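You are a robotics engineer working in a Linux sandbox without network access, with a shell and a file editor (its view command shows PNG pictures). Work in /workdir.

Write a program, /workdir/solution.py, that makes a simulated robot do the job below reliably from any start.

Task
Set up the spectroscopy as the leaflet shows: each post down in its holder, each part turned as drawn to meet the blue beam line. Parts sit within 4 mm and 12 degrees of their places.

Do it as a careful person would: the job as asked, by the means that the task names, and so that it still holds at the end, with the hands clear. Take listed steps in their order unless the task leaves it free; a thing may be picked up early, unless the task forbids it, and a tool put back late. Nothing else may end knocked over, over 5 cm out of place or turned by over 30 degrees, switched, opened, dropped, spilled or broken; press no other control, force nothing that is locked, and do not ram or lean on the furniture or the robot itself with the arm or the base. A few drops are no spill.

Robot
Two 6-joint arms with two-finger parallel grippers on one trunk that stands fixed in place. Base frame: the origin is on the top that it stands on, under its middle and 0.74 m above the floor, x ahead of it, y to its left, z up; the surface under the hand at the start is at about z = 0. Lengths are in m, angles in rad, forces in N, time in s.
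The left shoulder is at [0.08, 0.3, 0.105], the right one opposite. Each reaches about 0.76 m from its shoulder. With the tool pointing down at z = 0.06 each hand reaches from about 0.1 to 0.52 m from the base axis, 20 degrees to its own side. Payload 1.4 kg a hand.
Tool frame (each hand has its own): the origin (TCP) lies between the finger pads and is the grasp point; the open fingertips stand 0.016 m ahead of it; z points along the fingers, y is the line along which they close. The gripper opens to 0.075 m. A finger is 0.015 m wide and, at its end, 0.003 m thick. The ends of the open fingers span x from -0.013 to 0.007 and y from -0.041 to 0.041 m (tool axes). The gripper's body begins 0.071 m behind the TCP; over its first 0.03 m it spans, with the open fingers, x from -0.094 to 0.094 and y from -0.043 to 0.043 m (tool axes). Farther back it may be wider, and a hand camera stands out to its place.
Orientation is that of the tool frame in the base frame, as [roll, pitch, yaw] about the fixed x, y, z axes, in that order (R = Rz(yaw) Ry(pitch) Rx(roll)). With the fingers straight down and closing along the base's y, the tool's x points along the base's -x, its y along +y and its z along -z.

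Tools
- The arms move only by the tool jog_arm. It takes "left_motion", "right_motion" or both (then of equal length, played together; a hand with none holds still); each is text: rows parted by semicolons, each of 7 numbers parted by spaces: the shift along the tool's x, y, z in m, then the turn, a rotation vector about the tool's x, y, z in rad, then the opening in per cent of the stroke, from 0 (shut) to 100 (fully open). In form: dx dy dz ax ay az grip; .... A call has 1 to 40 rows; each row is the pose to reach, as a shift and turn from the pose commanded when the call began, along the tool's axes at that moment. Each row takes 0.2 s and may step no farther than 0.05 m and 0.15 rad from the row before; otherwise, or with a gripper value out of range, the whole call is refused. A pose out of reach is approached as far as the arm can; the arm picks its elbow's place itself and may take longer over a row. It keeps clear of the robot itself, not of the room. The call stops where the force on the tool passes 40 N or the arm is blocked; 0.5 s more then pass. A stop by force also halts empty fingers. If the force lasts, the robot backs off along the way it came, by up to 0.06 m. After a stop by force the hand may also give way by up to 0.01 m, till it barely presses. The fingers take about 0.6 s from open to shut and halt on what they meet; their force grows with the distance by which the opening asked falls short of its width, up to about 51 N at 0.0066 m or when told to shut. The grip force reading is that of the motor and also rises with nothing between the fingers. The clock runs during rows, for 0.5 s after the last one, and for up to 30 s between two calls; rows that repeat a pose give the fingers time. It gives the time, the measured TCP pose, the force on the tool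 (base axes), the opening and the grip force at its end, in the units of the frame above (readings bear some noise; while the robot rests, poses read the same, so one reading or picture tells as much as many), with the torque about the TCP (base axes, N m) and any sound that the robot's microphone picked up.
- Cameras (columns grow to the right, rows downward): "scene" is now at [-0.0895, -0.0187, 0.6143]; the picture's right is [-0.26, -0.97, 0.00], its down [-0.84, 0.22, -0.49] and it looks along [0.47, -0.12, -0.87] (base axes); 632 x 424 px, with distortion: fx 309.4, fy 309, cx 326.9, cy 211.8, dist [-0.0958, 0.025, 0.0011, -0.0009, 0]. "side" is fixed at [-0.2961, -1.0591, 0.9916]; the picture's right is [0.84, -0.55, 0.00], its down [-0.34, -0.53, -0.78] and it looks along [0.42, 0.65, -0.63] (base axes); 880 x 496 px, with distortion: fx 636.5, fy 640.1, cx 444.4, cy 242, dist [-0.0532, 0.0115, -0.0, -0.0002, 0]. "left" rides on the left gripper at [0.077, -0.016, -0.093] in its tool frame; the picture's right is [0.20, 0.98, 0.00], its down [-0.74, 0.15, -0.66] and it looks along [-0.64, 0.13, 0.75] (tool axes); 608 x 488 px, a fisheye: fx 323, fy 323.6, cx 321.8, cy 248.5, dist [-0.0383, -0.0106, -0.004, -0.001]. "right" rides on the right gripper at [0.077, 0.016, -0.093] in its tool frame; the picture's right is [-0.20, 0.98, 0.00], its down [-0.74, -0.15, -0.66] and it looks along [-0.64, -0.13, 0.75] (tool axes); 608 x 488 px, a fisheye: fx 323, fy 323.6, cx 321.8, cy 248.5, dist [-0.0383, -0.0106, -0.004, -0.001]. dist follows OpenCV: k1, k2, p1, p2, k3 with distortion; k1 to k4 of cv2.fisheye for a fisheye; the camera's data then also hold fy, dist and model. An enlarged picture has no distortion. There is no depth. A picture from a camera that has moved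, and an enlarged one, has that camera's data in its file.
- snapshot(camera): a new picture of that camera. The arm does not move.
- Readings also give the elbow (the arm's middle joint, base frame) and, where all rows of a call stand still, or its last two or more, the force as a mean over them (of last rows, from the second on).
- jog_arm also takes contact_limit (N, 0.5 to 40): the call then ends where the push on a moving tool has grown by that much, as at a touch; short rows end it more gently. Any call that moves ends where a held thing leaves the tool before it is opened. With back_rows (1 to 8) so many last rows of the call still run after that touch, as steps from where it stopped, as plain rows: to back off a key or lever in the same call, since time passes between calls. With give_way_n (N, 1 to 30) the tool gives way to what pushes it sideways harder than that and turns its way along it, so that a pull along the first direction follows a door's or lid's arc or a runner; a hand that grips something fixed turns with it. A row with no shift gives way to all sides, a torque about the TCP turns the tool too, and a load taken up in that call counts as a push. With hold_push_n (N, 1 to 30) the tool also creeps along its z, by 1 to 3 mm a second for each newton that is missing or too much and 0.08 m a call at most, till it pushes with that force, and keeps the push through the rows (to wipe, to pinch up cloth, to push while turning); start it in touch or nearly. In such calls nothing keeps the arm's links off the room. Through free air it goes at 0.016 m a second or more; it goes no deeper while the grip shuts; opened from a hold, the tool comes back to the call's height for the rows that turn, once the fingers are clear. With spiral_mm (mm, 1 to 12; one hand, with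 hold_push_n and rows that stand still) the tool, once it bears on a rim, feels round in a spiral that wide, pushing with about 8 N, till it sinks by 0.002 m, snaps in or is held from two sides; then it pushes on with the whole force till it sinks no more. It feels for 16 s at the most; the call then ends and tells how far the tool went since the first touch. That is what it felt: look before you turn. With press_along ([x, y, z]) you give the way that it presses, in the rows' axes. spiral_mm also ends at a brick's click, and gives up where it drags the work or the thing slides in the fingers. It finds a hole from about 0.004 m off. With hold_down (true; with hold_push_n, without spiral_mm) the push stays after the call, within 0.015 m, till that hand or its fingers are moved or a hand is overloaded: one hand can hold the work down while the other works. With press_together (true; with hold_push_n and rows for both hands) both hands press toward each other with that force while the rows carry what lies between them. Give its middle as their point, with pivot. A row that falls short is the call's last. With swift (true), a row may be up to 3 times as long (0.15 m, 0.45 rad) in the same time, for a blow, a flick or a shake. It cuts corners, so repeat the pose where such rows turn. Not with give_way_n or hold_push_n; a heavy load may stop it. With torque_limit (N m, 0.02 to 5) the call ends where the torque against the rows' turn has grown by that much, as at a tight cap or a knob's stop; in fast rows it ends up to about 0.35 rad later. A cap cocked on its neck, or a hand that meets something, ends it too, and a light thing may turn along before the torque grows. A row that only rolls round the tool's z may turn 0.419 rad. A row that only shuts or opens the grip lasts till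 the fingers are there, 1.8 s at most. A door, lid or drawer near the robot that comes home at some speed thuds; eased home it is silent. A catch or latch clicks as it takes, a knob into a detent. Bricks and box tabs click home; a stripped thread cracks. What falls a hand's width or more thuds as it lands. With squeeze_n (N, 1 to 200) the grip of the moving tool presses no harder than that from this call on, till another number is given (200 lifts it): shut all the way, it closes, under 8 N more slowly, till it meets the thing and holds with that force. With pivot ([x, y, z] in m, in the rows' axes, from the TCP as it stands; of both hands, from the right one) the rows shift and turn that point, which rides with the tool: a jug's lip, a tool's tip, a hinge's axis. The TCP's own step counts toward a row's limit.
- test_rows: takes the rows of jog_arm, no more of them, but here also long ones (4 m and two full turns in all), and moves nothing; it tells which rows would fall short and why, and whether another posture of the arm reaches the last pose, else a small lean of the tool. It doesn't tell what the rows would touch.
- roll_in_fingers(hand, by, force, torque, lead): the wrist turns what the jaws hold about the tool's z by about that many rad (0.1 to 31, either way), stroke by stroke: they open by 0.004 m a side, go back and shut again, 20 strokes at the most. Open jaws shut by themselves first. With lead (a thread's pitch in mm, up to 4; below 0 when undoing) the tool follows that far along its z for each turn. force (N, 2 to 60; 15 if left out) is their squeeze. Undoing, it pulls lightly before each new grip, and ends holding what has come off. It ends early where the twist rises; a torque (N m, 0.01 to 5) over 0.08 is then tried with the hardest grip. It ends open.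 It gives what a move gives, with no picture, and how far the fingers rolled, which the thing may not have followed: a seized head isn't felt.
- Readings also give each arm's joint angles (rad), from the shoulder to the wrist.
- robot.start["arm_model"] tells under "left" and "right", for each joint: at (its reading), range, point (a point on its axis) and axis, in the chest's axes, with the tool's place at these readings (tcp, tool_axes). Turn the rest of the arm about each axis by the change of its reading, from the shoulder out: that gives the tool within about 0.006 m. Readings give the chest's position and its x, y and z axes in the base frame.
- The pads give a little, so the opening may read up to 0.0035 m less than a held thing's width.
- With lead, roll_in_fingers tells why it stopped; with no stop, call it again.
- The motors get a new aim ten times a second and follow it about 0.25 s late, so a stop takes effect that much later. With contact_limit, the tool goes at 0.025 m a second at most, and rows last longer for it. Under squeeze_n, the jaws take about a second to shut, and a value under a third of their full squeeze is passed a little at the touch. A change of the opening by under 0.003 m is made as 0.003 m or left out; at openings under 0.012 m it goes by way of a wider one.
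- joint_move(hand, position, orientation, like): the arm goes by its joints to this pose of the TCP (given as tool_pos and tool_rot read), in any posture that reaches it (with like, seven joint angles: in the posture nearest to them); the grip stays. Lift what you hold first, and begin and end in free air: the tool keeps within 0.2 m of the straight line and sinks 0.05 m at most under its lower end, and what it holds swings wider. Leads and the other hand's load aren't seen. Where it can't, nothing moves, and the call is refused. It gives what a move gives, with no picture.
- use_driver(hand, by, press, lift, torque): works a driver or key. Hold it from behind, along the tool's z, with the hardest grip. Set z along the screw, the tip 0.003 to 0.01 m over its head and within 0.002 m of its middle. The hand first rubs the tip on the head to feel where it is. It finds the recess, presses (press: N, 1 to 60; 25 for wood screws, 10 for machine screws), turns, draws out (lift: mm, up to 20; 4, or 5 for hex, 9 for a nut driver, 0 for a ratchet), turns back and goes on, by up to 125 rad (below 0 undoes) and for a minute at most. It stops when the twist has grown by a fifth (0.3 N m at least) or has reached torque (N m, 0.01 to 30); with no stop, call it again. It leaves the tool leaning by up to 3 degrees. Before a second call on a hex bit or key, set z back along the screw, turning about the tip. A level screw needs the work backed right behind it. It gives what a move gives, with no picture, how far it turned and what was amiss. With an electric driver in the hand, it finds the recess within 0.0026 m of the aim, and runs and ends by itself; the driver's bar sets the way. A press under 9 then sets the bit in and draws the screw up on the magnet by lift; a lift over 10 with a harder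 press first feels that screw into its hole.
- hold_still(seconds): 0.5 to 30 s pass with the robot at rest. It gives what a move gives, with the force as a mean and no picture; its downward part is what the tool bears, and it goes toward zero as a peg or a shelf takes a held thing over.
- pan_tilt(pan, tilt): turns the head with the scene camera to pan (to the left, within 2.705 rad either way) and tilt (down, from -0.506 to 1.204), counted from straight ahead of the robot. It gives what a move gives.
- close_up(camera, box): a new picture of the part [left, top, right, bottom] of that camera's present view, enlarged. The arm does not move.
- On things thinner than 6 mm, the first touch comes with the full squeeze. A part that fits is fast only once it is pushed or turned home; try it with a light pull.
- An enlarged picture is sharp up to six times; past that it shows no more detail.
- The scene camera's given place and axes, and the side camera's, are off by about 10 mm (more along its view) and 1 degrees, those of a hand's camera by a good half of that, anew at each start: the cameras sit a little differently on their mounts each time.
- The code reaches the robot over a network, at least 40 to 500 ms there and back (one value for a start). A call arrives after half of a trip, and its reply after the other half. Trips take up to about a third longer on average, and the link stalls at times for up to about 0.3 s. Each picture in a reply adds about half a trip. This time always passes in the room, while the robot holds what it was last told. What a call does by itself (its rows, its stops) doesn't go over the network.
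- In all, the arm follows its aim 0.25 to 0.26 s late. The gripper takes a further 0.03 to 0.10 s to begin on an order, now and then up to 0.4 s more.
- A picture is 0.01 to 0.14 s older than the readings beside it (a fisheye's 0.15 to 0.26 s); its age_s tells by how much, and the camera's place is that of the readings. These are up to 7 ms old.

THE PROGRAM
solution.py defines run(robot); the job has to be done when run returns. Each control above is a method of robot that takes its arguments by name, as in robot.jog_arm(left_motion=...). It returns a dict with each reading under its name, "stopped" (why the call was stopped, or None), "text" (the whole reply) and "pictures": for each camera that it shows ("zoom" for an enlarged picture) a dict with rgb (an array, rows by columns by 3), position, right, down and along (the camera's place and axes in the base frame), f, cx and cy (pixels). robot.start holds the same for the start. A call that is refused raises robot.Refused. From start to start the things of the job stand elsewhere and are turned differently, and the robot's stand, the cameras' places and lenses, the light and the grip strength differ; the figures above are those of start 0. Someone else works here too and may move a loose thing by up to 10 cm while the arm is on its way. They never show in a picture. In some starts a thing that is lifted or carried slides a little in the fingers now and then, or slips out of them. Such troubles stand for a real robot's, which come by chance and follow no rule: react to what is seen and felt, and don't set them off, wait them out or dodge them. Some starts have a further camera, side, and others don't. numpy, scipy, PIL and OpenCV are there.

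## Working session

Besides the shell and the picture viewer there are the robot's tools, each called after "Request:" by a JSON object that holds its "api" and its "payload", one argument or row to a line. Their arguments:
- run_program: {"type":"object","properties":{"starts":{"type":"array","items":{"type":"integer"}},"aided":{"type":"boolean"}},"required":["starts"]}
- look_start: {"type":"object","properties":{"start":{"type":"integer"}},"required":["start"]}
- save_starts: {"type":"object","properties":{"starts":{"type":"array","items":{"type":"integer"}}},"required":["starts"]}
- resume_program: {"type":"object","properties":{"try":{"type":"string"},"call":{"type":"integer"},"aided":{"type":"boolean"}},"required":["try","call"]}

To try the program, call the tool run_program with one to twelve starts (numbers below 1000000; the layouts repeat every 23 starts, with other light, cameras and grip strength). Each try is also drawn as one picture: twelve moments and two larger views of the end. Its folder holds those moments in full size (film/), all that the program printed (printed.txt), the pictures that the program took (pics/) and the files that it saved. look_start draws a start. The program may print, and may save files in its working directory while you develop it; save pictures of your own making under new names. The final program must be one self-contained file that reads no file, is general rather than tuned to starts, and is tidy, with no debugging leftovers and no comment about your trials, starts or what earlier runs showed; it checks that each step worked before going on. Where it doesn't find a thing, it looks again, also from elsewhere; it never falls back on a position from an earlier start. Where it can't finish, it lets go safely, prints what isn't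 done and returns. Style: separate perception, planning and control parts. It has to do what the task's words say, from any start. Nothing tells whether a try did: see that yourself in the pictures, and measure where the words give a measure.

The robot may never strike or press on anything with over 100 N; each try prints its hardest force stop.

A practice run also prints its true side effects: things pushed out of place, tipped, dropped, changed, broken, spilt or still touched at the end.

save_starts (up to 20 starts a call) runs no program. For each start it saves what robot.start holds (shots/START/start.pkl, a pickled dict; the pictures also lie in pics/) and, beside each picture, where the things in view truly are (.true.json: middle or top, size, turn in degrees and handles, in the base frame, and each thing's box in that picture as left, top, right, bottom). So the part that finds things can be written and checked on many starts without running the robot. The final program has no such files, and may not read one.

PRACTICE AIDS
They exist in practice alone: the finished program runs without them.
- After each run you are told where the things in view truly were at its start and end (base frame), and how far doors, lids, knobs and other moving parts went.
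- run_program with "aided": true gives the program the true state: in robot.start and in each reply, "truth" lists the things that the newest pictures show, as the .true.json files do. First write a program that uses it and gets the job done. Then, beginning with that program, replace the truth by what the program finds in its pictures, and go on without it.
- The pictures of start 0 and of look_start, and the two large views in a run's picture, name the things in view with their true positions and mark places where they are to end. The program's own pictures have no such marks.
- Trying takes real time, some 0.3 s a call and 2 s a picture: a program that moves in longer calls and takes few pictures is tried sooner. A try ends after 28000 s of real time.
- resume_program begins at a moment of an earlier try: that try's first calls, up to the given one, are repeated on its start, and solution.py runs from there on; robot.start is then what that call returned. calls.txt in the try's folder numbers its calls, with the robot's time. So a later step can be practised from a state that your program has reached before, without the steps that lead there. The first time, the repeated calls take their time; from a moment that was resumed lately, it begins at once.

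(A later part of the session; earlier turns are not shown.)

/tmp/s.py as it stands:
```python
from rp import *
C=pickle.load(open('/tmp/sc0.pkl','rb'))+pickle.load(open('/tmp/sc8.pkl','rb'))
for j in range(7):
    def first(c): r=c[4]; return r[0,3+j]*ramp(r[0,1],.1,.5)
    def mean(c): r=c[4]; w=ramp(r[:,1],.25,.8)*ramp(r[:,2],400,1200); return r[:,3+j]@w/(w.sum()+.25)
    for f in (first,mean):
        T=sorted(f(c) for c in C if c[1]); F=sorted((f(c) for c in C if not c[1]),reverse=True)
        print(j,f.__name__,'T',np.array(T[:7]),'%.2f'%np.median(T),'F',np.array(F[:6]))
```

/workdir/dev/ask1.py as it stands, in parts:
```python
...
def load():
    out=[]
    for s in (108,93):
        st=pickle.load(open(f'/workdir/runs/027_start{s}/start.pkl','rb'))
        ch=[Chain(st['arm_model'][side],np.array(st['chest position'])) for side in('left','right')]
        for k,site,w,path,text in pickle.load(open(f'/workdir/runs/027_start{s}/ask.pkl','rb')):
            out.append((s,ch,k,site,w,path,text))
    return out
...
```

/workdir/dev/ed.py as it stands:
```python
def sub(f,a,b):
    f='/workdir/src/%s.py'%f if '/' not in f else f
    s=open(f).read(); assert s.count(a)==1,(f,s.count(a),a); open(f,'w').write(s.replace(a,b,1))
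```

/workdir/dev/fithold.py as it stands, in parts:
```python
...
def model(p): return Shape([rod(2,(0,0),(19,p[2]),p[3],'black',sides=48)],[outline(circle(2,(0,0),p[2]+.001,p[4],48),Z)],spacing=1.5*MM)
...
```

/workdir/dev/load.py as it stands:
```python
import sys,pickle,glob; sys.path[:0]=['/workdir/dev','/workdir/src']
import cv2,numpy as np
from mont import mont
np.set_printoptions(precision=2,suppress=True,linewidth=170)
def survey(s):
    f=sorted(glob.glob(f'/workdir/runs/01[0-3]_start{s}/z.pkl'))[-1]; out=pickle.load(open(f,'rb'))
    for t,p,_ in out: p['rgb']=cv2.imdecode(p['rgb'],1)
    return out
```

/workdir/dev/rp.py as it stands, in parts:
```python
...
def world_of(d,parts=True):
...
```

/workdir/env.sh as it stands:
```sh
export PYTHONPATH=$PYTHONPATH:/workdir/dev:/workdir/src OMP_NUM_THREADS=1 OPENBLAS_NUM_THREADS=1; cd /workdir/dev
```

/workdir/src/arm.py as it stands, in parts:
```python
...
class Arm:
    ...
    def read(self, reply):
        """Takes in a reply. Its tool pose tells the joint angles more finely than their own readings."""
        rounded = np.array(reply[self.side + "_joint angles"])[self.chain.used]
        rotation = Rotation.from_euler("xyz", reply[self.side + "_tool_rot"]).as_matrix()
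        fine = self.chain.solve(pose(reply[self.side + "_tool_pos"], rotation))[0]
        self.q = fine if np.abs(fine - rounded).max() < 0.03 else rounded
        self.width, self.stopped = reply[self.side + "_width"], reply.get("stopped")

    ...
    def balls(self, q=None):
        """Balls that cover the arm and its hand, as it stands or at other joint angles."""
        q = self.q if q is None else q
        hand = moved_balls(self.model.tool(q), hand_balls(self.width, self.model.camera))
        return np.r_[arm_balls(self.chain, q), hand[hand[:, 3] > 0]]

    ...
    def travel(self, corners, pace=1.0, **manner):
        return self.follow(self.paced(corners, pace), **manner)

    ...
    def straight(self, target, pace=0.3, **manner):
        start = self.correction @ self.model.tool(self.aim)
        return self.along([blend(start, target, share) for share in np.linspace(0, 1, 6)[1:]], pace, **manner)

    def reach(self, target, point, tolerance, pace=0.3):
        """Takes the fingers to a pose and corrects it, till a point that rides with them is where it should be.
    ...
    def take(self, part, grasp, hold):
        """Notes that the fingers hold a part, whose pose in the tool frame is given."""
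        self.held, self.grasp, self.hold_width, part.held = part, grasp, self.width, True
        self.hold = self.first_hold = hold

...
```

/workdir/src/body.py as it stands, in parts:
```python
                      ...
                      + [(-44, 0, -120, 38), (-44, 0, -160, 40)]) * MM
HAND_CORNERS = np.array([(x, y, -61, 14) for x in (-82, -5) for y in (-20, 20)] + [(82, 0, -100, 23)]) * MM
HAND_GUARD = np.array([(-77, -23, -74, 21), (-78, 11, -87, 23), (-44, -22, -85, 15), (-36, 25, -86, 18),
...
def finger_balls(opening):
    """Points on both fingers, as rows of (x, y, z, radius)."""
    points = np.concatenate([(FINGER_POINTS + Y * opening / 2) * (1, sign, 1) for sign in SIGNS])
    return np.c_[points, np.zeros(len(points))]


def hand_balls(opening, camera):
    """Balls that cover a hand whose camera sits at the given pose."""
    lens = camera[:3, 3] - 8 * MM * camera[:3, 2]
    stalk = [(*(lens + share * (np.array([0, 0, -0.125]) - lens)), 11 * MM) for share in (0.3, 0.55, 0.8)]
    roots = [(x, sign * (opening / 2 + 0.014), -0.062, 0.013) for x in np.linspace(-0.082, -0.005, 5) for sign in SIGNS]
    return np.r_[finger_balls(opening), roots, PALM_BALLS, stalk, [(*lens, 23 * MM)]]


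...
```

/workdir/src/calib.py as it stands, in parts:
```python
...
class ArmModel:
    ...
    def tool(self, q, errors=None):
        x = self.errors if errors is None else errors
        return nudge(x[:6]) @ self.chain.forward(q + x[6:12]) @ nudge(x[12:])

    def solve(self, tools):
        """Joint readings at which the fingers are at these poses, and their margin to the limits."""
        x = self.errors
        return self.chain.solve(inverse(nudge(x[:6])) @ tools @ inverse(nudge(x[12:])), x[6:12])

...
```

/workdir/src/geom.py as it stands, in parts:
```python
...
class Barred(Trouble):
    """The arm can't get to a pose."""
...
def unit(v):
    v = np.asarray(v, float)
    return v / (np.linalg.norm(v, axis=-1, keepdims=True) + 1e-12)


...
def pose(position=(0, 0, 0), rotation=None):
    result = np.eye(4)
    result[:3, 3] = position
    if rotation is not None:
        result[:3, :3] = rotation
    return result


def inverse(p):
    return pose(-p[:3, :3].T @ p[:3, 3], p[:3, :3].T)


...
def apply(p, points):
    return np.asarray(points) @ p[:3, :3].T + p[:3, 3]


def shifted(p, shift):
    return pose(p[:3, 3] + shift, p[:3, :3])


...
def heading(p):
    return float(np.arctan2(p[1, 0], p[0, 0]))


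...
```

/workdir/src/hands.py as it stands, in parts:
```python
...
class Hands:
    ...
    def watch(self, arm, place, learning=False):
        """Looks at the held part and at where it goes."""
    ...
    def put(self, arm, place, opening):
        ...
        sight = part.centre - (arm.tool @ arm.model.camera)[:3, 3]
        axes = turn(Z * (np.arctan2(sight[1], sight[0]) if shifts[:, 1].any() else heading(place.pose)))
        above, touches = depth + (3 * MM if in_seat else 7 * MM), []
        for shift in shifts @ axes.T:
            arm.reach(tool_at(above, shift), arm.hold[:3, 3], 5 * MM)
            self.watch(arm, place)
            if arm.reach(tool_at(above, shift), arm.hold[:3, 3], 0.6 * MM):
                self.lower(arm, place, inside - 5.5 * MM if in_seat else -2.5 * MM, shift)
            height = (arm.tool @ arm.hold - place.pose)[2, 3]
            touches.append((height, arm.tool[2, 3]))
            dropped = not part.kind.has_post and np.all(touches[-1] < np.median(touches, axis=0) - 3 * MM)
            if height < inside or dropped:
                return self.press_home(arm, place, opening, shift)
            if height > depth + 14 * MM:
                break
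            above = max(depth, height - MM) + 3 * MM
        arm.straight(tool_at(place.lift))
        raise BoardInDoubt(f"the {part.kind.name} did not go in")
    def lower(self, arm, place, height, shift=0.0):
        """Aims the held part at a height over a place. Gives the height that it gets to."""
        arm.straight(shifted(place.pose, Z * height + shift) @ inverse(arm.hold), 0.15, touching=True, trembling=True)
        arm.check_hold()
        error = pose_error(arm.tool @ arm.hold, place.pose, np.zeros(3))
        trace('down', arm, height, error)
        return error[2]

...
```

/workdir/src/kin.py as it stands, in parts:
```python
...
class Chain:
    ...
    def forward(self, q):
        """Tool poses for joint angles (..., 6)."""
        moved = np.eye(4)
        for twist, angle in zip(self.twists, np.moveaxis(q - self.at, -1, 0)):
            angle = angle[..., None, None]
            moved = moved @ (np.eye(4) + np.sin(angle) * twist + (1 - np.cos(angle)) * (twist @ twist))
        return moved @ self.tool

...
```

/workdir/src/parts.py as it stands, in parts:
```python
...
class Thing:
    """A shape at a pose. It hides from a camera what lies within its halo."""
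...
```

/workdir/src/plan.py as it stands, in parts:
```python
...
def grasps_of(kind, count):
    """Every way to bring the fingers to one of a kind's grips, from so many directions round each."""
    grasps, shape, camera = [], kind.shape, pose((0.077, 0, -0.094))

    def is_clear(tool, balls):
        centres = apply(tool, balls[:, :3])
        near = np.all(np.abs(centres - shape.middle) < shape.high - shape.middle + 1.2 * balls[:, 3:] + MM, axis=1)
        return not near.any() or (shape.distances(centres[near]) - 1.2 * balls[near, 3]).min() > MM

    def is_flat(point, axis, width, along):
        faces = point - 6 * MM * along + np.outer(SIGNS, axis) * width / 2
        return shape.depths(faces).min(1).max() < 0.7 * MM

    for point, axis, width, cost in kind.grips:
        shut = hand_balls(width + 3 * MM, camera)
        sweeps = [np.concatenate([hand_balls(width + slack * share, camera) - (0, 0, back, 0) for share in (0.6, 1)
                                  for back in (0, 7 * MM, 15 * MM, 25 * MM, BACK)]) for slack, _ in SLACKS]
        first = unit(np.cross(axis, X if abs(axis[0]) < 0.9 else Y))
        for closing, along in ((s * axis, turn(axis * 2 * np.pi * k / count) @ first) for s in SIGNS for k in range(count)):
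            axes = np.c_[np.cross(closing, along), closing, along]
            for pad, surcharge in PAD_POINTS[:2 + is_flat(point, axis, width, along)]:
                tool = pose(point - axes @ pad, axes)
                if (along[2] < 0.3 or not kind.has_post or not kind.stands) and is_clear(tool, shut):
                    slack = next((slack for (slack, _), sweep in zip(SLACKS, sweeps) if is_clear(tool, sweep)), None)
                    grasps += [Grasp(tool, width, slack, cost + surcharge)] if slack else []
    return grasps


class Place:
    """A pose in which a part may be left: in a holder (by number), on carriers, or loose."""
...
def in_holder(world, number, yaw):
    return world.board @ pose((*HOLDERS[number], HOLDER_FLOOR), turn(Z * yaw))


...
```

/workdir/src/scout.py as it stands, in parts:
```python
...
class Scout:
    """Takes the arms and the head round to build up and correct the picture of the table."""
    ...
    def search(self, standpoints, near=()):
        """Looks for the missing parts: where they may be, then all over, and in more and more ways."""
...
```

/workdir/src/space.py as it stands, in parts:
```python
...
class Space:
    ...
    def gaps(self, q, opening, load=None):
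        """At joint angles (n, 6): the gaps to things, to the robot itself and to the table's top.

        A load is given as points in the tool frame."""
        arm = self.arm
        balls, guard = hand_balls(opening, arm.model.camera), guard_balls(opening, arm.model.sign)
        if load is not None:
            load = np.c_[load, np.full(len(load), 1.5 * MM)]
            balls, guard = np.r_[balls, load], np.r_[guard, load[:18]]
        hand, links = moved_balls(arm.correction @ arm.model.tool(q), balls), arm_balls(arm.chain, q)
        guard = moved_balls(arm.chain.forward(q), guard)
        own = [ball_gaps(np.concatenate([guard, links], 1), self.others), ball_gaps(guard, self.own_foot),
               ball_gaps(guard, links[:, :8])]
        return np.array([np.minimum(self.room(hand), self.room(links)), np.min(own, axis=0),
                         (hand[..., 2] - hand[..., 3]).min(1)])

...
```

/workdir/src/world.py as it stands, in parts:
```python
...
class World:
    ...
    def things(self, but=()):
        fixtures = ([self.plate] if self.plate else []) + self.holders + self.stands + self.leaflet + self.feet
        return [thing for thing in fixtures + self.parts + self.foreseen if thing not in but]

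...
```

```bash
. /workdir/env.sh; cat > e3.py <<'E'
from ed import sub
sub('body','''def hand_balls(opening, camera):
    """Balls that cover a hand whose camera sits at the given pose."""
    lens = camera[:3, 3] - 8 * MM * camera[:3, 2]
    stalk = [(*(lens + share * (np.array([0, 0, -0.125]) - lens)), 11 * MM) for share in (0.3, 0.55, 0.8)]
    roots = [(x, sign * (opening / 2 + 0.014), -0.062, 0.013) for x in np.linspace(-0.082, -0.005, 5) for sign in SIGNS]
    return np.r_[finger_balls(opening), roots, PALM_BALLS, stalk, [(*lens, 23 * MM)]]
''','''def hand_balls(opening, sign):
    """Balls that cover the left (1) or the right (-1) hand."""
    roots = [(x, side * (opening / 2 + 0.014), -0.062, 0.013) for x in np.linspace(-0.082, -0.005, 5) for side in SIGNS]
    return np.r_[finger_balls(opening), roots, PALM_BALLS, CAMERA_BALLS * (1, sign, 1, 1)]
''')
sub('body','HAND_CORNERS = ','''CAMERA_BALLS = np.array([(85, -18, -106, 22), (62, -14, -107, 15), (42, -10, -109, 15), (20, -5, -115, 15)]) * MM
HAND_CORNERS = ''')
sub('body','[(82, 0, -100, 23)]','[(85, 0, -106, 22)]')
sub('arm','hand_balls(self.width, self.model.camera)','hand_balls(self.width, self.model.sign)')
sub('space','hand_balls(opening, arm.model.camera)','hand_balls(opening, arm.model.sign)')
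sub('plan','grasps, shape, camera = [], kind.shape, pose((0.077, 0, -0.094))','grasps, shape = [], kind.shape')
sub('plan','hand_balls(width + 3 * MM, camera)','hand_balls(width + 3 * MM, 0)')
sub('plan','hand_balls(width + slack * share, camera)','hand_balls(width + slack * share, 0)')
sub('hands','''            height = (arm.tool @ arm.hold - place.pose)[2, 3]
            touches''','''            *aside, height = (arm.tool @ arm.hold - place.pose)[:3, 3] - shift
            if in_seat and np.hypot(*aside) > 8 * MM:
                arm.straight(shifted(arm.tool, Z * (place.lift - height)))
                raise Barred(f"the hand was held up with the {part.kind.name}")
            touches''')
E
python e3.py; cat > pecks.py <<'E'
import glob,re,sys,collections,numpy as np
R=collections.defaultdict(list)
for f in sorted(glob.glob('/workdir/runs/0*/log.txt')):
    if int(f.split('/')[-2][:3])<int(sys.argv[1]): continue
    cur=None
    for l in list(open(f))+['PLAN x 0 ']:
        if 'PLAN' in l or 'PRINT' in l:
            if cur and cur[3]: R[cur[0],cur[1]].append((cur[3],'PRINT' not in l or 'All' in l,f.split('/')[-2],cur[2]))
            m=re.search(r'PLAN ([a-z ]+?) [\d.]+ ([LR]) w(\d+)\S* lean \d+/(\d+) (goal|H\d)',l); cur=None
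            if m:
                k=m[1].split()[-1]; cur=[k if k in('cube','cell','jacket') else 'post',int(round(int(m[4])/15)*15),m[1]+' w'+m[3],[]]
        m=re.search(r'down to (20.0|-3.1|-1.5|-1.0) \[\s*(\S+)\s+(\S+)\s+(\S+)\s*\]',l)
        if m and cur: cur[3].append(float(m[4]))
for k in sorted(R): print(k,len(R[k]),'pecks',sorted(collections.Counter(min(len(r[0]),9) for r in R[k]).items()),'fail',[(r[2][4:],r[3],len(r[0])) for r in R[k] if not r[1]])
for k in sorted(R):
    for r in R[k]:
        if len(r[0])>3 and k[0]=='post': print(k,r[2],r[3],r[0])
E
python pecks.py 22
```

```text
('cell', 0) 3 pecks [(1, 3)] fail []
('cell', 15) 11 pecks [(1, 11)] fail []
('cell', 30) 2 pecks [(1, 2)] fail []
('cube', 0) 3 pecks [(1, 1), (7, 1), (9, 1)] fail [('start88', 'cube w20', 22)]
('cube', 15) 11 pecks [(1, 7), (2, 3), (6, 1)] fail []
('cube', 30) 4 pecks [(1, 1), (2, 1), (6, 1), (9, 1)] fail []
('jacket', 0) 2 pecks [(1, 2)] fail []
('jacket', 15) 8 pecks [(1, 8)] fail []
('jacket', 30) 5 pecks [(1, 5)] fail [('start89', 'jacket w35', 1)]
('jacket', 45) 1 pecks [(1, 1)] fail []
('post', 0) 16 pecks [(1, 16)] fail []
('post', 15) 67 pecks [(1, 61), (2, 4), (3, 1), (6, 1)] fail []
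('post', 30) 14 pecks [(1, 13), (2, 1)] fail []
('post', 45) 40 pecks [(1, 21), (2, 10), (3, 1), (4, 2), (5, 4), (6, 1), (9, 1)] fail []
('post', 60) 9 pecks [(1, 6), (2, 2), (8, 1)] fail []
('post', 75) 13 pecks [(1, 4), (2, 3), (4, 2), (5, 1), (7, 1), (9, 2)] fail [('start84', 'end mirror w50', 23), ('start103', 'back mirror w50', 5), ('start107', 'front mirror w50', 23)]
('post', 15) 024_start82 cradle w36 [29.7, 29.9, 29.9, 29.9, 29.7, 24.6]
('post', 45) 024_start82 cube table w32 [29.4, 26.5, 29.4, 29.4, 22.9]
('post', 45) 024_start85 back mirror w50 [30.1, 29.9, 29.9, 29.7, 21.2]
('post', 45) 024_start87 cradle w36 [28.3, 26.7, 30.1, 29.9, 25.3]
('post', 45) 024_start87 back mirror w8 [28.6, 26.0, 29.2, 23.2]
('post', 45) 024_start88 front mirror w50 [28.4, 29.3, 28.4, 20.6]
('post', 45) 024_start89 end mirror w44 [27.8, 30.0, 28.3, 30.1, 29.5, 27.8, 30.0, 29.8, 30.3, 28.2, 28.0, 29.8, 22.0]
('post', 45) 025_start110 back mirror w50 [29.6, 29.8, 27.1, 26.1, 29.6, 24.1]
('post', 45) 025_start93 back mirror w50 [29.2, 29.8, 29.2, 28.4, 24.7]
('post', 60) 024_start87 back mirror w44 [29.3, 29.9, 30.2, 28.4, 29.8, 29.8, 30.0, 25.6]
('post', 75) 024_start82 front mirror w50 [28.9, 26.5, 30.4, 24.2]
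('post', 75) 024_start84 end mirror w50 [32.0, 30.5, 32.1, 30.1, 31.9, 32.1, 32.1, 30.1, 30.2, 32.1, 31.9, 29.2, 32.0, 32.2, 32.2, 30.9, 32.1, 31.8, 31.8, 31.6, 31.0, 31.8, 32.0]
('post', 75) 024_start88 back mirror w50 [29.2, 27.2, 28.9, 29.7, 27.3, 28.2, 21.2]
('post', 75) 025_start103 back mirror w50 [27.9, 26.1, 29.9, 26.8, 27.4]
('post', 75) 025_start107 front mirror w50 [29.9, 30.0, 29.8, 28.3, 30.2, 28.8, 29.7, 30.2, 29.9, 30.0, 30.1, 29.3, 30.5, 27.6, 30.3, 29.9, 29.9, 30.0, 29.9, 30.2, 30.0, 29.6, 30.4]
('post', 75) 025_start137 end mirror w50 [28.8, 27.7, 29.0, 21.2]
```

```bash
. /workdir/env.sh; cat > stiff.py <<'E'
from rp import *
from vw import loadv
import re
rows=[]
def jac(c,q,p):
    P=apply(c.forward(q),p); return np.array([(apply(c.forward(q+1e-5*e),p)-P)/1e-5 for e in np.eye(6)]).T
for d in sorted(glob.glob('/workdir/runs/02[45]_start*')):
    if not os.path.exists(d+'/moves.pkl'): continue
    arms,W=world_of(d); M=pickle.load(open(d+'/moves.pkl','rb')); k=-1; last=None
    for l in open(d+'/log.txt'):
        if ' mv ' in l: k+=1
        m=re.search(r'v(\d+)_held',l)
        if m: last=int(m[1])
        m=re.search(r'down to 20.0 \[\s*(\S+)\s+(\S+)\s+(\S+)\s*\]',l)
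        if m and float(m[3])>26:
            side,start,lead,path,leads,q,held,F,w=M[k]; e=pickle.load(open(glob.glob(d+'/v%03d_held.pkl'%last)[0],'rb'))[2]; a=arms[side=='right']
            rows.append((jac(a.chain,q,e[2][:3,3]),path[-1]-q,np.degrees(np.arccos(-a.chain.forward(q)[2,2])),float(m[3]),a.chain.forward(q)[:3,2],d[-8:]))
print(len(rows)); pickle.dump(rows,open('stiff.pkl','wb'))
from scipy.optimize import least_squares
def res(x,show=False):
    K=np.r_[np.exp(x[0]),80,np.exp(x[1:])]; out=[]
    for J,dq,lean,h,ax,d in rows:
        A=J.T/K[:,None]; f=np.linalg.lstsq(A,dq,rcond=None)[0]; out.append(dq-A@f)
        if show and len(out)%5==0: u=unit(ax*(1,1,0)); C=J@A; print(d,'lean %.0f h %.1f'%(lean,h),'f along %.1f across %.1f z %.1f'%(f@u,f@np.cross(Z,u),f[2]),'C z-col mm/N',np.round([u@C[:,2]*1e3,np.cross(Z,u)@C[:,2]*1e3,C[2,2]*1e3],2),'kzz %.2f'%(np.linalg.inv(C)[2,2]/1e3),np.round(dq*1e3).tolist())
    return np.ravel(out)
r=least_squares(res,np.log([80,80,10,10,10])); print(np.exp(r.x),np.sqrt((res(r.x).reshape(-1,6)**2).mean(0))*1e3); res(np.log([80,80,10,10,10]),True)
E
python stiff.py
```

```text
136
[1740.51   59.02    3.11    0.     18.14] [2.44 3.79 4.76 0.36 0.   4.24]
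_start82 lean 17 h 29.7 f along 1.4 across -0.6 z -4.5 C z-col mm/N [ 1.98 -1.2   2.89] kzz 0.50 [4.0, 14.0, 16.0, -17.0, 14.0, 3.0]
_start82 lean 74 h 28.9 f along 4.4 across 0.8 z -4.1 C z-col mm/N [3.97 2.62 7.1 ] kzz 0.77 [-11.0, 14.0, 11.0, 1.0, -20.0, 2.0]
_start84 lean 75 h 30.5 f along 4.2 across -0.0 z -2.8 C z-col mm/N [ 7.08 -0.22 13.1 ] kzz 0.30 [0.0, 16.0, 11.0, -16.0, -0.0, -0.0]
_start84 lean 76 h 32.1 f along 1.3 across -0.0 z -1.4 C z-col mm/N [ 7.04 -0.2  13.39] kzz 0.29 [0.0, 7.0, 13.0, 7.0, 0.0, -0.0]
_start84 lean 75 h 29.2 f along 1.4 across -0.0 z -1.3 C z-col mm/N [ 7.09 -0.21 13.2 ] kzz 0.30 [1.0, 7.0, 8.0, 3.0, 0.0, 1.0]
_start84 lean 75 h 32.1 f along 1.7 across -0.0 z -1.6 C z-col mm/N [ 7.04 -0.16 13.33] kzz 0.29 [-1.0, 9.0, 10.0, 7.0, -0.0, 0.0]
_start84 lean 76 h 31.8 f along 2.0 across -0.1 z -1.8 C z-col mm/N [ 7.02 -0.25 13.43] kzz 0.29 [-1.0, 10.0, 10.0, 3.0, 1.0, -1.0]
_start85 lean 44 h 29.9 f along 1.7 across -0.5 z -2.9 C z-col mm/N [ 3.41 -1.52  5.2 ] kzz 0.44 [-0.0, 11.0, 13.0, -8.0, 18.0, 6.0]
_start87 lean 44 h 30.5 f along 0.5 across 0.2 z -2.2 C z-col mm/N [6.15 1.44 6.11] kzz 0.47 [5.0, 10.0, 9.0, 18.0, 11.0, -0.0]
_start87 lean 58 h 29.3 f along 1.7 across 0.8 z -1.6 C z-col mm/N [2.16 1.1  6.2 ] kzz 0.23 [-1.0, 14.0, 9.0, -14.0, -7.0, -0.0]
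_start87 lean 58 h 29.8 f along 1.2 across 0.1 z -1.3 C z-col mm/N [2.18 1.11 6.25] kzz 0.23 [1.0, 11.0, 14.0, -2.0, -4.0, -2.0]
_start88 lean 15 h 30.1 f along 0.1 across -0.2 z -3.3 C z-col mm/N [ 1.45 -1.09  3.16] kzz 0.35 [2.0, 22.0, 1.0, 2.0, 1.0, -4.0]
_start88 lean 75 h 27.3 f along 0.9 across -0.4 z -2.0 C z-col mm/N [ 1.46 -1.58  4.17] kzz 0.44 [1.0, 10.0, 1.0, -16.0, 23.0, -4.0]
_start89 lean 42 h 27.8 f along 2.6 across 1.0 z -3.1 C z-col mm/N [2.73 1.55 4.68] kzz 0.41 [1.0, 11.0, 15.0, -24.0, 6.0, 5.0]
_start89 lean 43 h 27.8 f along 1.9 across 0.6 z -2.7 C z-col mm/N [2.72 1.54 4.71] kzz 0.41 [2.0, 11.0, 11.0, -12.0, 10.0, 5.0]
_start89 lean 43 h 28.0 f along 2.5 across 0.4 z -3.1 C z-col mm/N [2.76 1.57 4.75] kzz 0.41 [5.0, 15.0, 8.0, -8.0, 6.0, -4.0]
start103 lean 74 h 27.9 f along 2.1 across 0.4 z -1.5 C z-col mm/N [2.84 2.56 6.26] kzz 0.35 [-0.0, 4.0, 21.0, -14.0, 4.0, -3.0]
start107 lean 76 h 27.6 f along 3.0 across 0.7 z -3.0 C z-col mm/N [1.73 1.17 4.31] kzz 0.68 [3.0, 10.0, 4.0, -18.0, 26.0, -15.0]
start107 lean 75 h 30.2 f along 0.6 across 0.2 z -1.3 C z-col mm/N [3.23 3.1  8.07] kzz 0.25 [2.0, 9.0, 9.0, 10.0, -7.0, 1.0]
start107 lean 76 h 30.0 f along 0.6 across 0.1 z -1.4 C z-col mm/N [3.25 3.14 8.19] kzz 0.25 [2.0, 13.0, 2.0, 14.0, -5.0, 1.0]
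start107 lean 76 h 30.3 f along 0.3 across 0.2 z -1.3 C z-col mm/N [3.2  3.08 8.1 ] kzz 0.25 [2.0, 10.0, 6.0, 14.0, -10.0, 0.0]
start107 lean 75 h 30.2 f along 1.6 across 0.2 z -1.4 C z-col mm/N [3.19 3.06 7.91] kzz 0.25 [2.0, 14.0, 10.0, -4.0, -4.0, -6.0]
start108 lean 46 h 28.8 f along 0.5 across 0.2 z -1.5 C z-col mm/N [3.67 2.18 6.23] kzz 0.24 [3.0, 1.0, 23.0, -2.0, -6.0, -1.0]
start110 lean 45 h 26.1 f along 0.4 across -0.1 z -1.2 C z-col mm/N [3.43 1.31 5.79] kzz 0.33 [0.0, 12.0, -2.0, 6.0, 11.0, 8.0]
start117 lean 44 h 27.3 f along 5.0 across -1.0 z -6.4 C z-col mm/N [ 2.3  -0.75  3.  ] kzz 1.03 [-3.0, 9.0, 18.0, -27.0, -10.0, 2.0]
start137 lean 48 h 30.2 f along 1.1 across 0.1 z -2.5 C z-col mm/N [6.16 1.56 6.53] kzz 0.49 [-2.0, 5.0, 17.0, 9.0, 7.0, 2.0]
_start93 lean 50 h 29.2 f along 2.1 across -0.3 z -3.3 C z-col mm/N [ 2.95 -0.91  4.41] kzz 0.56 [0.0, 15.0, 9.0, -14.0, 22.0, 2.0]
```

```bash
. /workdir/env.sh; grep -n "v056_held" -B4 -A3 ../runs/025_start107/log.txt | cut -c1-130; grep -n " 6[0-9][0-9]\.[0-9] s" ../runs/025_start107/calls.txt | sed -n 1,30p | cut -d: -f2 | tr '\n' ';'; echo; cat wrapper.py; grep -n "PLAN end mirror" -A22 ../runs/024_start89/log.txt | cut -c1-130 | grep -v dots | head -60
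```

```text
376-[ 680  616]    route 17 lack 0.7
377-[ 687  624]    mv r 30 d 493.4 err [ 0.5 -2.  -5.5] [-1.9  0.5 -0.1] F [-0.2  0.5 -1.5] w 50.7   
378-[ 690  627]    mv r 14 d 166.5 err [-0.4 -1.5 -1.8] [-1.2  0.5  0.1] F [ 0.7 -1.  -2.1] w 50.7   
379-[ 691  627]   dots [-0.9 -0.3 -0.4] [-0.3  0.   0.2]
380:[ 692  627]   inhand 0.56 0.56 [-0.3 -0.1  0.3] [ 0.4 -0.2  0.2] v056_held
381-[ 695  631]    mv r 11 d 5.2 err [0.2 1.1 2.9] [ 0.4 -0.2 -0.1] F [ 0.4 -0.2 -0.6] w 50.7   
382-[ 696  631]   dots [-0.5  0.2  0.1] [-0.   0.1  0.1]
383-[ 697  631]   inhand 0.55 0.55 [-0.1  0.   0.1] [-0.2 -0.1 -0.1] v057_held
367 602.1 s jog_arm;368 602.1 s snapshot;369 602.4 s test_rows;370 602.5 s test_rows;371 604.7 s jog_arm;372 606.8 s jog_arm;373 606.9 s snapshot;374 607.1 s test_rows;375 610.7 s jog_arm;376 611.9 s jog_arm;377 612.6 s jog_arm;378 615.8 s jog_arm;379 615.9 s snapshot;380 617.0 s test_rows;381 617.1 s test_rows;382 617.2 s test_rows;383 623.9 s jog_arm;384 627.2 s jog_arm;385 627.3 s snapshot;386 630.9 s jog_arm;387 631.0 s snapshot;388 633.9 s jog_arm;389 636.1 s jog_arm;390 638.3 s jog_arm;391 640.4 s jog_arm;392 642.8 s jog_arm;393 645.4 s jog_arm;394 645.4 s snapshot;395 648.4 s jog_arm;396 650.6 s jog_arm;
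import os; os.environ['OMP_NUM_THREADS']=os.environ['OPENBLAS_NUM_THREADS']='1'
import sys; sys.path[:0]=['/workdir/dev','/workdir/src']
import tracer, job, builtins
def run(robot):
    job.print=lambda *a:(builtins.print(*a),tracer.log('PRINT',*a))
    tracer.pickle.dump({k:v for k,v in robot.start.items() if k!='pictures'},open('start.pkl','wb'))
    try: job.run(robot)
    finally: tracer.finish()
79:[ 177  140] PLAN end mirror 11.7 L w44/60/60 lean 45/45 H0, L~ w50/66/66 lean 15/15 goal
80-[ 181  148]    mv l 30 d 197.1 err [ 0.3 -1.1  0.3] [-0.3  0.1  0.1] F [-2.6  1.3 -1.1] w 59.9   
81-[ 182  151]    mv l 11 d 38.9 err [-0.1  0.9 -0. ] [ 0.1  0.2 -0. ] F [ 1.9 -0.9  0.8] w 59.9   
82-[ 183  151]   registered [ 2.  -3.3 -1.8] 3
83-[ 183  151]   update mirror 0.55 sight 0.98 [ 4.1  0.  -3.2] [ 0.2  0.  -0. ] at [481.2 466.5  50.3] v001_mirror
84-[ 185  155]    mv l 13 d 57.3 err [-0.5 -1.2  1.2] [ 0.  -0.1 -0.2] F [-2.7  0.  -0.8] w 59.9   
85-[ 186  155]   registered [0.3 0.7 0.2] 3
86-[ 186  155]   update mirror 0.42 sight 0.92 [ 0.   1.9 -0.2] [-0.1  0.1  0.1] at [481.2 468.4  50.1] v002_mirror
87-[ 187  158]    mv l 15 d 40.6 err [ 1.2  0.  -0.8] [-0.1 -0.   0.1] F [ 0.3 -0.4  0. ] w 59.9   
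88-[ 189  161]    mv l 8 d 1.5 err [ 0.8  0.3 -1.8] [ 0.2  0.1 -0.2] F [1.7 0.5 0.2] w 59.9   
89-[ 190  163]    mv l 8 d 2.0 err [0.1 0.7 0.1] [0.1 0.1 0. ] F [ 1.7 -1.  -0.1] w 59.9   
90-[ 192  164]    mv l 2 d 0.0 err [-0.2  0.2 -0. ] [-0.1  0.   0.1] F [ 1.  -0.2  0.7] w 43.7   
91-[ 193  165]    mv l 1 d 0.0 err [-0.2  0.2 -0. ] [-0.1  0.   0.1] F [ 0.8 -0.7  0.6] w 43.7   
92-[ 193  165]  closed mirror width 43.7 of 44.0 [-0.1  0.9  0. ] [-0.   0.1  0.1]
93-[ 196  168]    mv l 12 d 30.0 err [-2.3 -3.  -3.6] [-0.7  0.6 -0. ] F [-4.7  0.6 -2.9] w 43.7   
94-[ 197  168]   inhand 0.50 0.50 [-0.3 -0.3  0.5] [ 0.5  0.1 -0.2] v003_held
95-[ 205  175]    mv l 30 d 260.2 err [-0.1  2.4 -3.9] [1.1 0.5 0.5] F [-0.2 -0.1 -1.4] w 43.7   
96-[ 206  176]    mv l 2 d 0.0 err [-0.3  3.2 -3.8] [1.2 0.2 0.2] F [ 2.4  0.5 -1.5] w 43.7   
98-[ 207  176]   inhand 0.45 0.45 [ 0.1  0.4 -0.1] [-0.5 -0.2 -0.1] v004_held
99-[ 209  180]    mv l 10 d 4.2 err [-0.2  0.3  0.9] [0.1 0.1 0.3] F [ 1.5  0.6 -1. ] w 43.7   
101-[ 211  180]   inhand 0.46 0.46 [ 0.  0. -0.] [-0.1 -0.   0.1] v005_held
--
207:[ 383  341] PLAN end mirror 5.6 L~ w50/66/66 lean 14/15 goal
208-[ 387  347]    mv l 28 d 46.8 err [-1.2  0.8  0.3] [-0.1  0.1  0.1] F [ 0.5  0.7 -0.7] w 66.6   
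210-[ 388  347]   update mirror 0.54 sight 0.91 [ 0.2 -0.4 -0.2] [ 0.4 -0.1 -0.1] at [443.1 194.4  74.1] v019_mirror
211-[ 389  350]    mv l 8 d 1.3 err [ 1.4  0.6 -0.2] [ 0.1 -0.1 -0. ] F [-1.   0.5 -0.5] w 66.6   
213-[ 389  350]   update mirror 0.54 sight 0.91 [-0.1  0.   0.1] [ 0.1 -0.1  0. ] at [443.  194.4  74.2] v020_mirror
214-[ 391  354]    mv l 14 d 37.2 err [-0.2 -0.8 -1. ] [ 0.   0.1 -0.1] F [-0.8  0.3 -1.1] w 66.6   
215-[ 393  355]    mv l 2 d 0.0 err [-0.2 -0.5  0. ] [ 0.  -0.1 -0.1] F [-0.5  0.  -0.8] w 51.0   
216-[ 393  356]    mv l 1 d 0.0 err [-0.2 -0.5  0. ] [ 0.  -0.1 -0.1] F [-0.6 -0.7  0.2] w 51.0   
217-[ 393  356]  closed mirror width 51.0 of 50.7 [-0.4 -1.3 -1.1] [ 0.   0.1 -0.2]
218-[ 400  362]    mv l 26 d 22.1 err [0.5 0.6 0.3] [ 0.  -0.   0.2] F [ 1.2 -0.1 -0.9] w 51.0   
219-[ 401  364]    mv l 7 d 2.8 err [-0.7  0.7  2.7] [ 0.  -0.1 -0. ] F [-0.1  0.1  0.4] w 51.0   
220-[ 401  364]  down to -2.5 [-0.5  0.7  0.1] [ 0.  -0.1 -0. ] F [-0.1  0.1  0.4]
221-[ 402  364]    mv l 1 d 2.9 err [-0.2 -0.1  0.1] [0. 0. 0.] F [ 0.6 -0.7 -1. ] w 51.0   
222-[ 403  366]    mv l 2 d 0.0 err [-0.2 -0.1  0.2] [-0. -0.  0.] F [ 1.3 -0.1 -0.8] w 63.0   
223-[ 404  369]    mv l 13 d 38.1 err [-0.7  1.   1.1] [ 0.1 -0.  -0.2] F [-0.8 -0.3 -0.9] w 63.0   
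225-[ 405  369]   update mirror 0.51 sight 0.90 [-0.6  0.1  0. ] [-0.1 -0.5  0.4] at [445.8 194.2  74.2] v021_mirror
226-[ 405  369] PLAN cradle 3.3 L w36/52/52 lean 14/15 goal
227-[ 409  376]    mv l 30 d 346.5 err [ 0.2 -1.4 -1.1] [-0.2  0.1  0.3] F [-0.3 -2.7 -1.3] w 51.8   
228-[ 410  378]    mv l 4 d 0.0 err [-0.4 -0.8 -1.3] [-0.3  0.   0.3] F [0.3 0.2 0.4] w 51.8   
229-[ 410  378]   registered [ 1.4  1.7 -0.4] 4
```

```bash
. /workdir/env.sh; cat > e4.py <<'E'
from ed import sub
sub('arm','''TREMOR = np.array''','''STIFFNESS = np.array([80, 80, 80, 10, 10, 10])
TREMOR = np.array''')
sub('arm','''    def grip(self, opening, **options):''','''    def bear_down(self, tool, point, force, most):
        """From a pose in touch, presses a point that rides with the fingers straight down, with no push to the side.

        The force is lessened where the arm is so soft that the point, if free, would sink by more than the most."""
        q = self.solve(tool)[0]
        levers = (self.chain.forward(q + 1e-4 * np.eye(6)) - self.chain.forward(q))[:, 2] @ np.r_[point, 1] / 1e-4
        force = min(force, most / (levers ** 2 / STIFFNESS).sum())
        self.travel([q - force * levers / STIFFNESS], 0.15, touching=True, trembling=True)

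    def grip(self, opening, **options):''')
E
python e4.py; cat > exp_peck.py <<'E'
import os; os.environ['OMP_NUM_THREADS']=os.environ['OPENBLAS_NUM_THREADS']='1'
import sys,pickle,time,glob; sys.path[:0]=['/workdir/dev','/workdir/src']
import tracer
from rp import *
from job import *
RUN,VIEW,SIDE='025_start107',56,1
def run(robot):
    d='/workdir/runs/'+RUN; arms,W=world_of(d); S=Scout.__new__(Scout); S.robot,S.arms,S.world,S.random,S.board_confirmed=robot,arms,W,np.random.default_rng(1),True
    for a in arms: a.robot=robot; a.read(robot.start); a.aim=a.q; a.model.calibrated=True
    arm=arms[SIDE]; _,things,(tool,width,hold)=pickle.load(open(glob.glob(d+'/v%03d_held.pkl'%VIEW)[0],'rb')); kind=KINDS[things[0][0]]
    part=Thing(kind.shape,things[0][1],kind); W.parts=[part]; arm.opening=0.; arm.take(part,None,inverse(tool)@part.pose); H=Hands(S)
    n=int(np.linalg.norm(HOLDERS-apply(inverse(W.board),part.pose[:3,3])[:2],axis=1).argmin()); place=Place(in_holder(W,n,heading(inverse(W.board)@part.pose)),holder=n)
    at=lambda h,s=0.:shifted(place.pose,Z*h+s)@inverse(arm.hold); tip=lambda:(arm.tool@arm.hold-place.pose)[:3,3]; t0=time.time()
    def bear(F,most):
        out=[]
        for _ in range(4):
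            p=tip()
            if p[2]<.0245: break
            arm.bear_down(at(0,p),arm.hold[:3,3],F,most); out.append((tip()*1e3).round(1).tolist())
            if tip()[2]>p[2]-.0005: break
        return out
    G=[np.array([x,y,0])*MM for y in(0,-1.5,1.5,-3,3) for x in(-1.5,0,1.5,3)]
    for shift in G:
        for mode in(0,1):
            if time.time()-t0>900: return
            arm.reach(at(.034,shift),arm.hold[:3,3],5*MM); H.watch(arm,place); arm.reach(at(.033,shift),arm.hold[:3,3],.6*MM)
            H.lower(arm,place,(.020,.0265)[mode],shift); first=(tip()*1e3).round(1).tolist(); more=bear(3.5,.016)
            print(mode,(shift[:2]*1e3).tolist(),first,more,'IN' if tip()[2]<.0255 else '',flush=True,file=open('res.txt','a'))
            if tip()[2]<.027: arm.straight(at(.036,tip()*(1,1,0)),.2,trembling=True)
E
cp exp_peck.py ../solution.py
```

```text
(no output)
```

Request:
{"api": "resume_program", "payload": {
  "try": "025_start107",
  "call": 384
}}

```text
start 107: the program ran to its end; ended at 1330 s after 327 calls; force stops 0; side effects: spec mirror c is still touched; picture: runs/029_start107/film.png
truly, at the start (base frame, m): spectroscopy breadboard middle [0.307, 0.077, 0.028], turned -91.0 degrees; cell cradle middle [0.451, 0.329, 0.04], turned -89.0 degrees; red mirror middle [0.344, 0.492, 0.022], turned -171.0 degrees; cube table middle [0.472, 0.194, 0.035], turned -92.0 degrees; red mirror middle [0.196, -0.252, 0.022], turned -170.0 degrees; green detector middle [0.204, -0.152, 0.053], turned -100.0 degrees; blue collimator middle [0.621, 0.373, 0.046], turned -49.0 degrees; gold waveplate middle [0.524, 0.332, 0.048], turned 168.0 degrees; black iris middle [0.303, -0.345, 0.051], turned 98.0 degrees; red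 mirror middle [0.194, -0.385, 0.022], turned 59.0 degrees; polarising cube middle [0.456, -0.078, 0.01], turned -81.0 degrees; vapour cell middle [0.296, -0.217, 0.02], turned -116.0 degrees; heater jacket middle [0.109, -0.127, 0.016], turned 38.0 degrees; optics stand middle [0.371, 0.328, 0.013], turned -89.0 degrees; optics stand middle [0.408, -0.217, 0.013], turned -90.0 degrees; cell rest middle [0.296, -0.217, 0.007], turned -116.0 degrees
truly, at the end (base frame, m): spectroscopy breadboard middle [0.307, 0.077, 0.028], turned -91.0 degrees; cell cradle middle [0.38, 0.118, 0.061], turned 89.0 degrees; red mirror middle [0.381, 0.209, 0.074], turned -1.0 degrees; cube table middle [0.378, 0.034, 0.061], turned -91.0 degrees; red mirror middle [0.397, -0.049, 0.074], turned -136.0 degrees; green detector middle [0.204, -0.152, 0.053], turned -100.0 degrees; blue collimator middle [0.621, 0.373, 0.046], turned -49.0 degrees; gold waveplate middle [0.524, 0.332, 0.048], turned 168.0 degrees; black iris middle [0.303, -0.345, 0.051], turned 98.0 degrees; red mirror middle [0.237, 0.2, 0.104], turned 30.0 degrees; polarising cube middle [0.456, -0.078, 0.01], turned -81.0 degrees; heater jacket middle [0.109, -0.127, 0.016], turned 38.0 degrees; optics stand middle [0.371, 0.328, 0.013], turned -89.0 degrees; spectroscopy leaflet middle [0.626, 0.017, 0.133], turned -92.0 degrees
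```

```bash
cd /workdir; cp dev/wrapper.py solution.py; cat runs/029_start107/res.txt
```

```text
0 [-1.5, 0.0] [-1.7, 3.8, 29.7] [[-0.9, 3.4, 29.5]] 
1 [-1.5, 0.0] [-1.5, 1.6, 33.1] [[-2.1, -1.3, 30.2], [-3.4, -1.2, 29.7]] 
0 [0.0, 0.0] [2.3, 1.9, 29.6] [[0.4, 0.2, 22.3]] IN
1 [0.0, 0.0] [-0.8, 1.2, 30.6] [[-0.7, -0.5, 27.5], [-0.6, -0.6, 26.6], [-1.3, -1.3, 24.0]] IN
0 [1.5, 0.0] [3.1, 3.3, 30.6] [[3.2, 3.3, 30.2]] 
1 [1.5, 0.0] [1.3, 1.7, 33.9] [[-0.6, -1.7, 29.1], [-1.9, -0.1, 27.8], [-1.6, -0.1, 27.6]] 
0 [3.0, 0.0] [3.9, 3.1, 30.3] [[3.7, 0.5, 30.2]] 
1 [3.0, 0.0] [2.9, -0.7, 30.4] [[2.1, -0.1, 29.5], [2.1, -0.5, 29.8]] 
0 [-1.5, -1.5] [-1.3, -0.1, 29.6] [[-2.9, -0.6, 28.2], [-3.2, -0.6, 28.2]] 
1 [-1.5, -1.5] [-2.6, 1.0, 32.3] [[-3.8, 0.7, 29.8], [-4.0, 1.6, 30.1]] 
0 [0.0, -1.5] [-0.3, 0.4, 26.1] [[-2.0, 0.2, 19.9]] IN
1 [0.0, -1.5] [-0.5, -0.2, 31.6] [[-1.4, -0.7, 28.0], [-2.8, -0.4, 24.2]] IN
0 [1.5, -1.5] [2.0, 3.0, 29.4] [[0.8, 3.5, 29.8]] 
1 [1.5, -1.5] [0.1, 0.8, 31.4] [[-2.2, -0.4, 24.4]] IN
0 [3.0, -1.5] [3.8, 1.8, 30.0] [[2.9, 2.5, 29.7]] 
1 [3.0, -1.5] [2.6, -0.6, 30.0] [[3.4, -1.4, 29.8]] 
0 [-1.5, 1.5] [0.0, 4.0, 30.1] [[-0.2, 4.0, 30.0]] 
1 [-1.5, 1.5] [-0.4, 0.0, 28.8] [[-1.9, -1.4, 24.7], [-5.0, -2.6, 18.9]] IN
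0 [0.0, 1.5] [0.2, 4.0, 29.9] [[-0.2, 2.8, 29.7]] 
1 [0.0, 1.5] [-1.2, 3.7, 31.6] [[-1.5, 2.1, 29.3], [-1.8, 2.5, 29.3]] 
0 [1.5, 1.5] [2.2, 3.7, 29.7] [[1.7, 2.3, 29.6]] 
1 [1.5, 1.5] [1.0, 2.6, 30.1] [[-0.1, 2.5, 29.5], [-0.3, 2.6, 29.6]] 
0 [3.0, 1.5] [3.5, 6.9, 30.1] [[2.7, 5.9, 29.9]] 
1 [3.0, 1.5] [3.8, 0.3, 29.7] [[4.4, -0.3, 29.5]] 
0 [-1.5, -3.0] [-0.5, -0.2, 28.5] [[-2.8, -1.3, 20.1]] IN
1 [-1.5, -3.0] [-1.0, -1.2, 30.7] [[-3.8, -1.6, 23.1]] IN
0 [0.0, -3.0] [0.4, 1.1, 29.3] [[0.4, 0.2, 28.8], [0.4, 0.2, 28.9]] 
1 [0.0, -3.0] [-0.6, -1.3, 30.3] [[-3.0, -1.8, 21.6]] IN
0 [1.5, -3.0] [2.1, -1.2, 29.6] [[1.5, -2.6, 29.4]] 
1 [1.5, -3.0] [1.4, -0.1, 33.0] [[1.0, -2.7, 29.6], [1.1, -2.1, 29.6]] 
0 [3.0, -3.0] [3.5, 0.2, 29.7] [[2.8, 0.6, 29.3]] 
1 [3.0, -3.0] [2.8, -1.5, 30.6] [[1.7, -2.4, 29.2], [1.0, -2.2, 29.2]] 
0 [-1.5, 3.0] [-0.0, 9.6, 30.5] [[0.2, 9.7, 29.8], [-0.5, 9.2, 29.8]] 
1 [-1.5, 3.0] [-1.4, 3.6, 30.7] [[-1.9, 2.0, 29.6], [-1.5, 2.1, 29.9]] 
0 [0.0, 3.0] [0.6, 6.5, 29.6] [[1.8, 6.4, 29.2]] 
1 [0.0, 3.0] [0.0, 5.7, 31.6] [[-1.0, 4.4, 29.9], [-1.0, 5.3, 30.1]] 
0 [1.5, 3.0] [3.2, 7.5, 30.0] [[3.8, 6.3, 29.8]] 
1 [1.5, 3.0] [2.2, 4.4, 31.4] [[2.4, 1.1, 30.1], [0.6, 0.4, 29.6], [-0.6, -0.0, 29.6]] 
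0 [3.0, 3.0] [4.3, 5.4, 30.1] [[3.3, 5.0, 30.1]] 
1 [3.0, 3.0] [4.1, 5.6, 33.9] [[2.6, 2.1, 29.9], [0.8, 2.4, 29.4], [-0.3, 2.4, 29.5]] 
```

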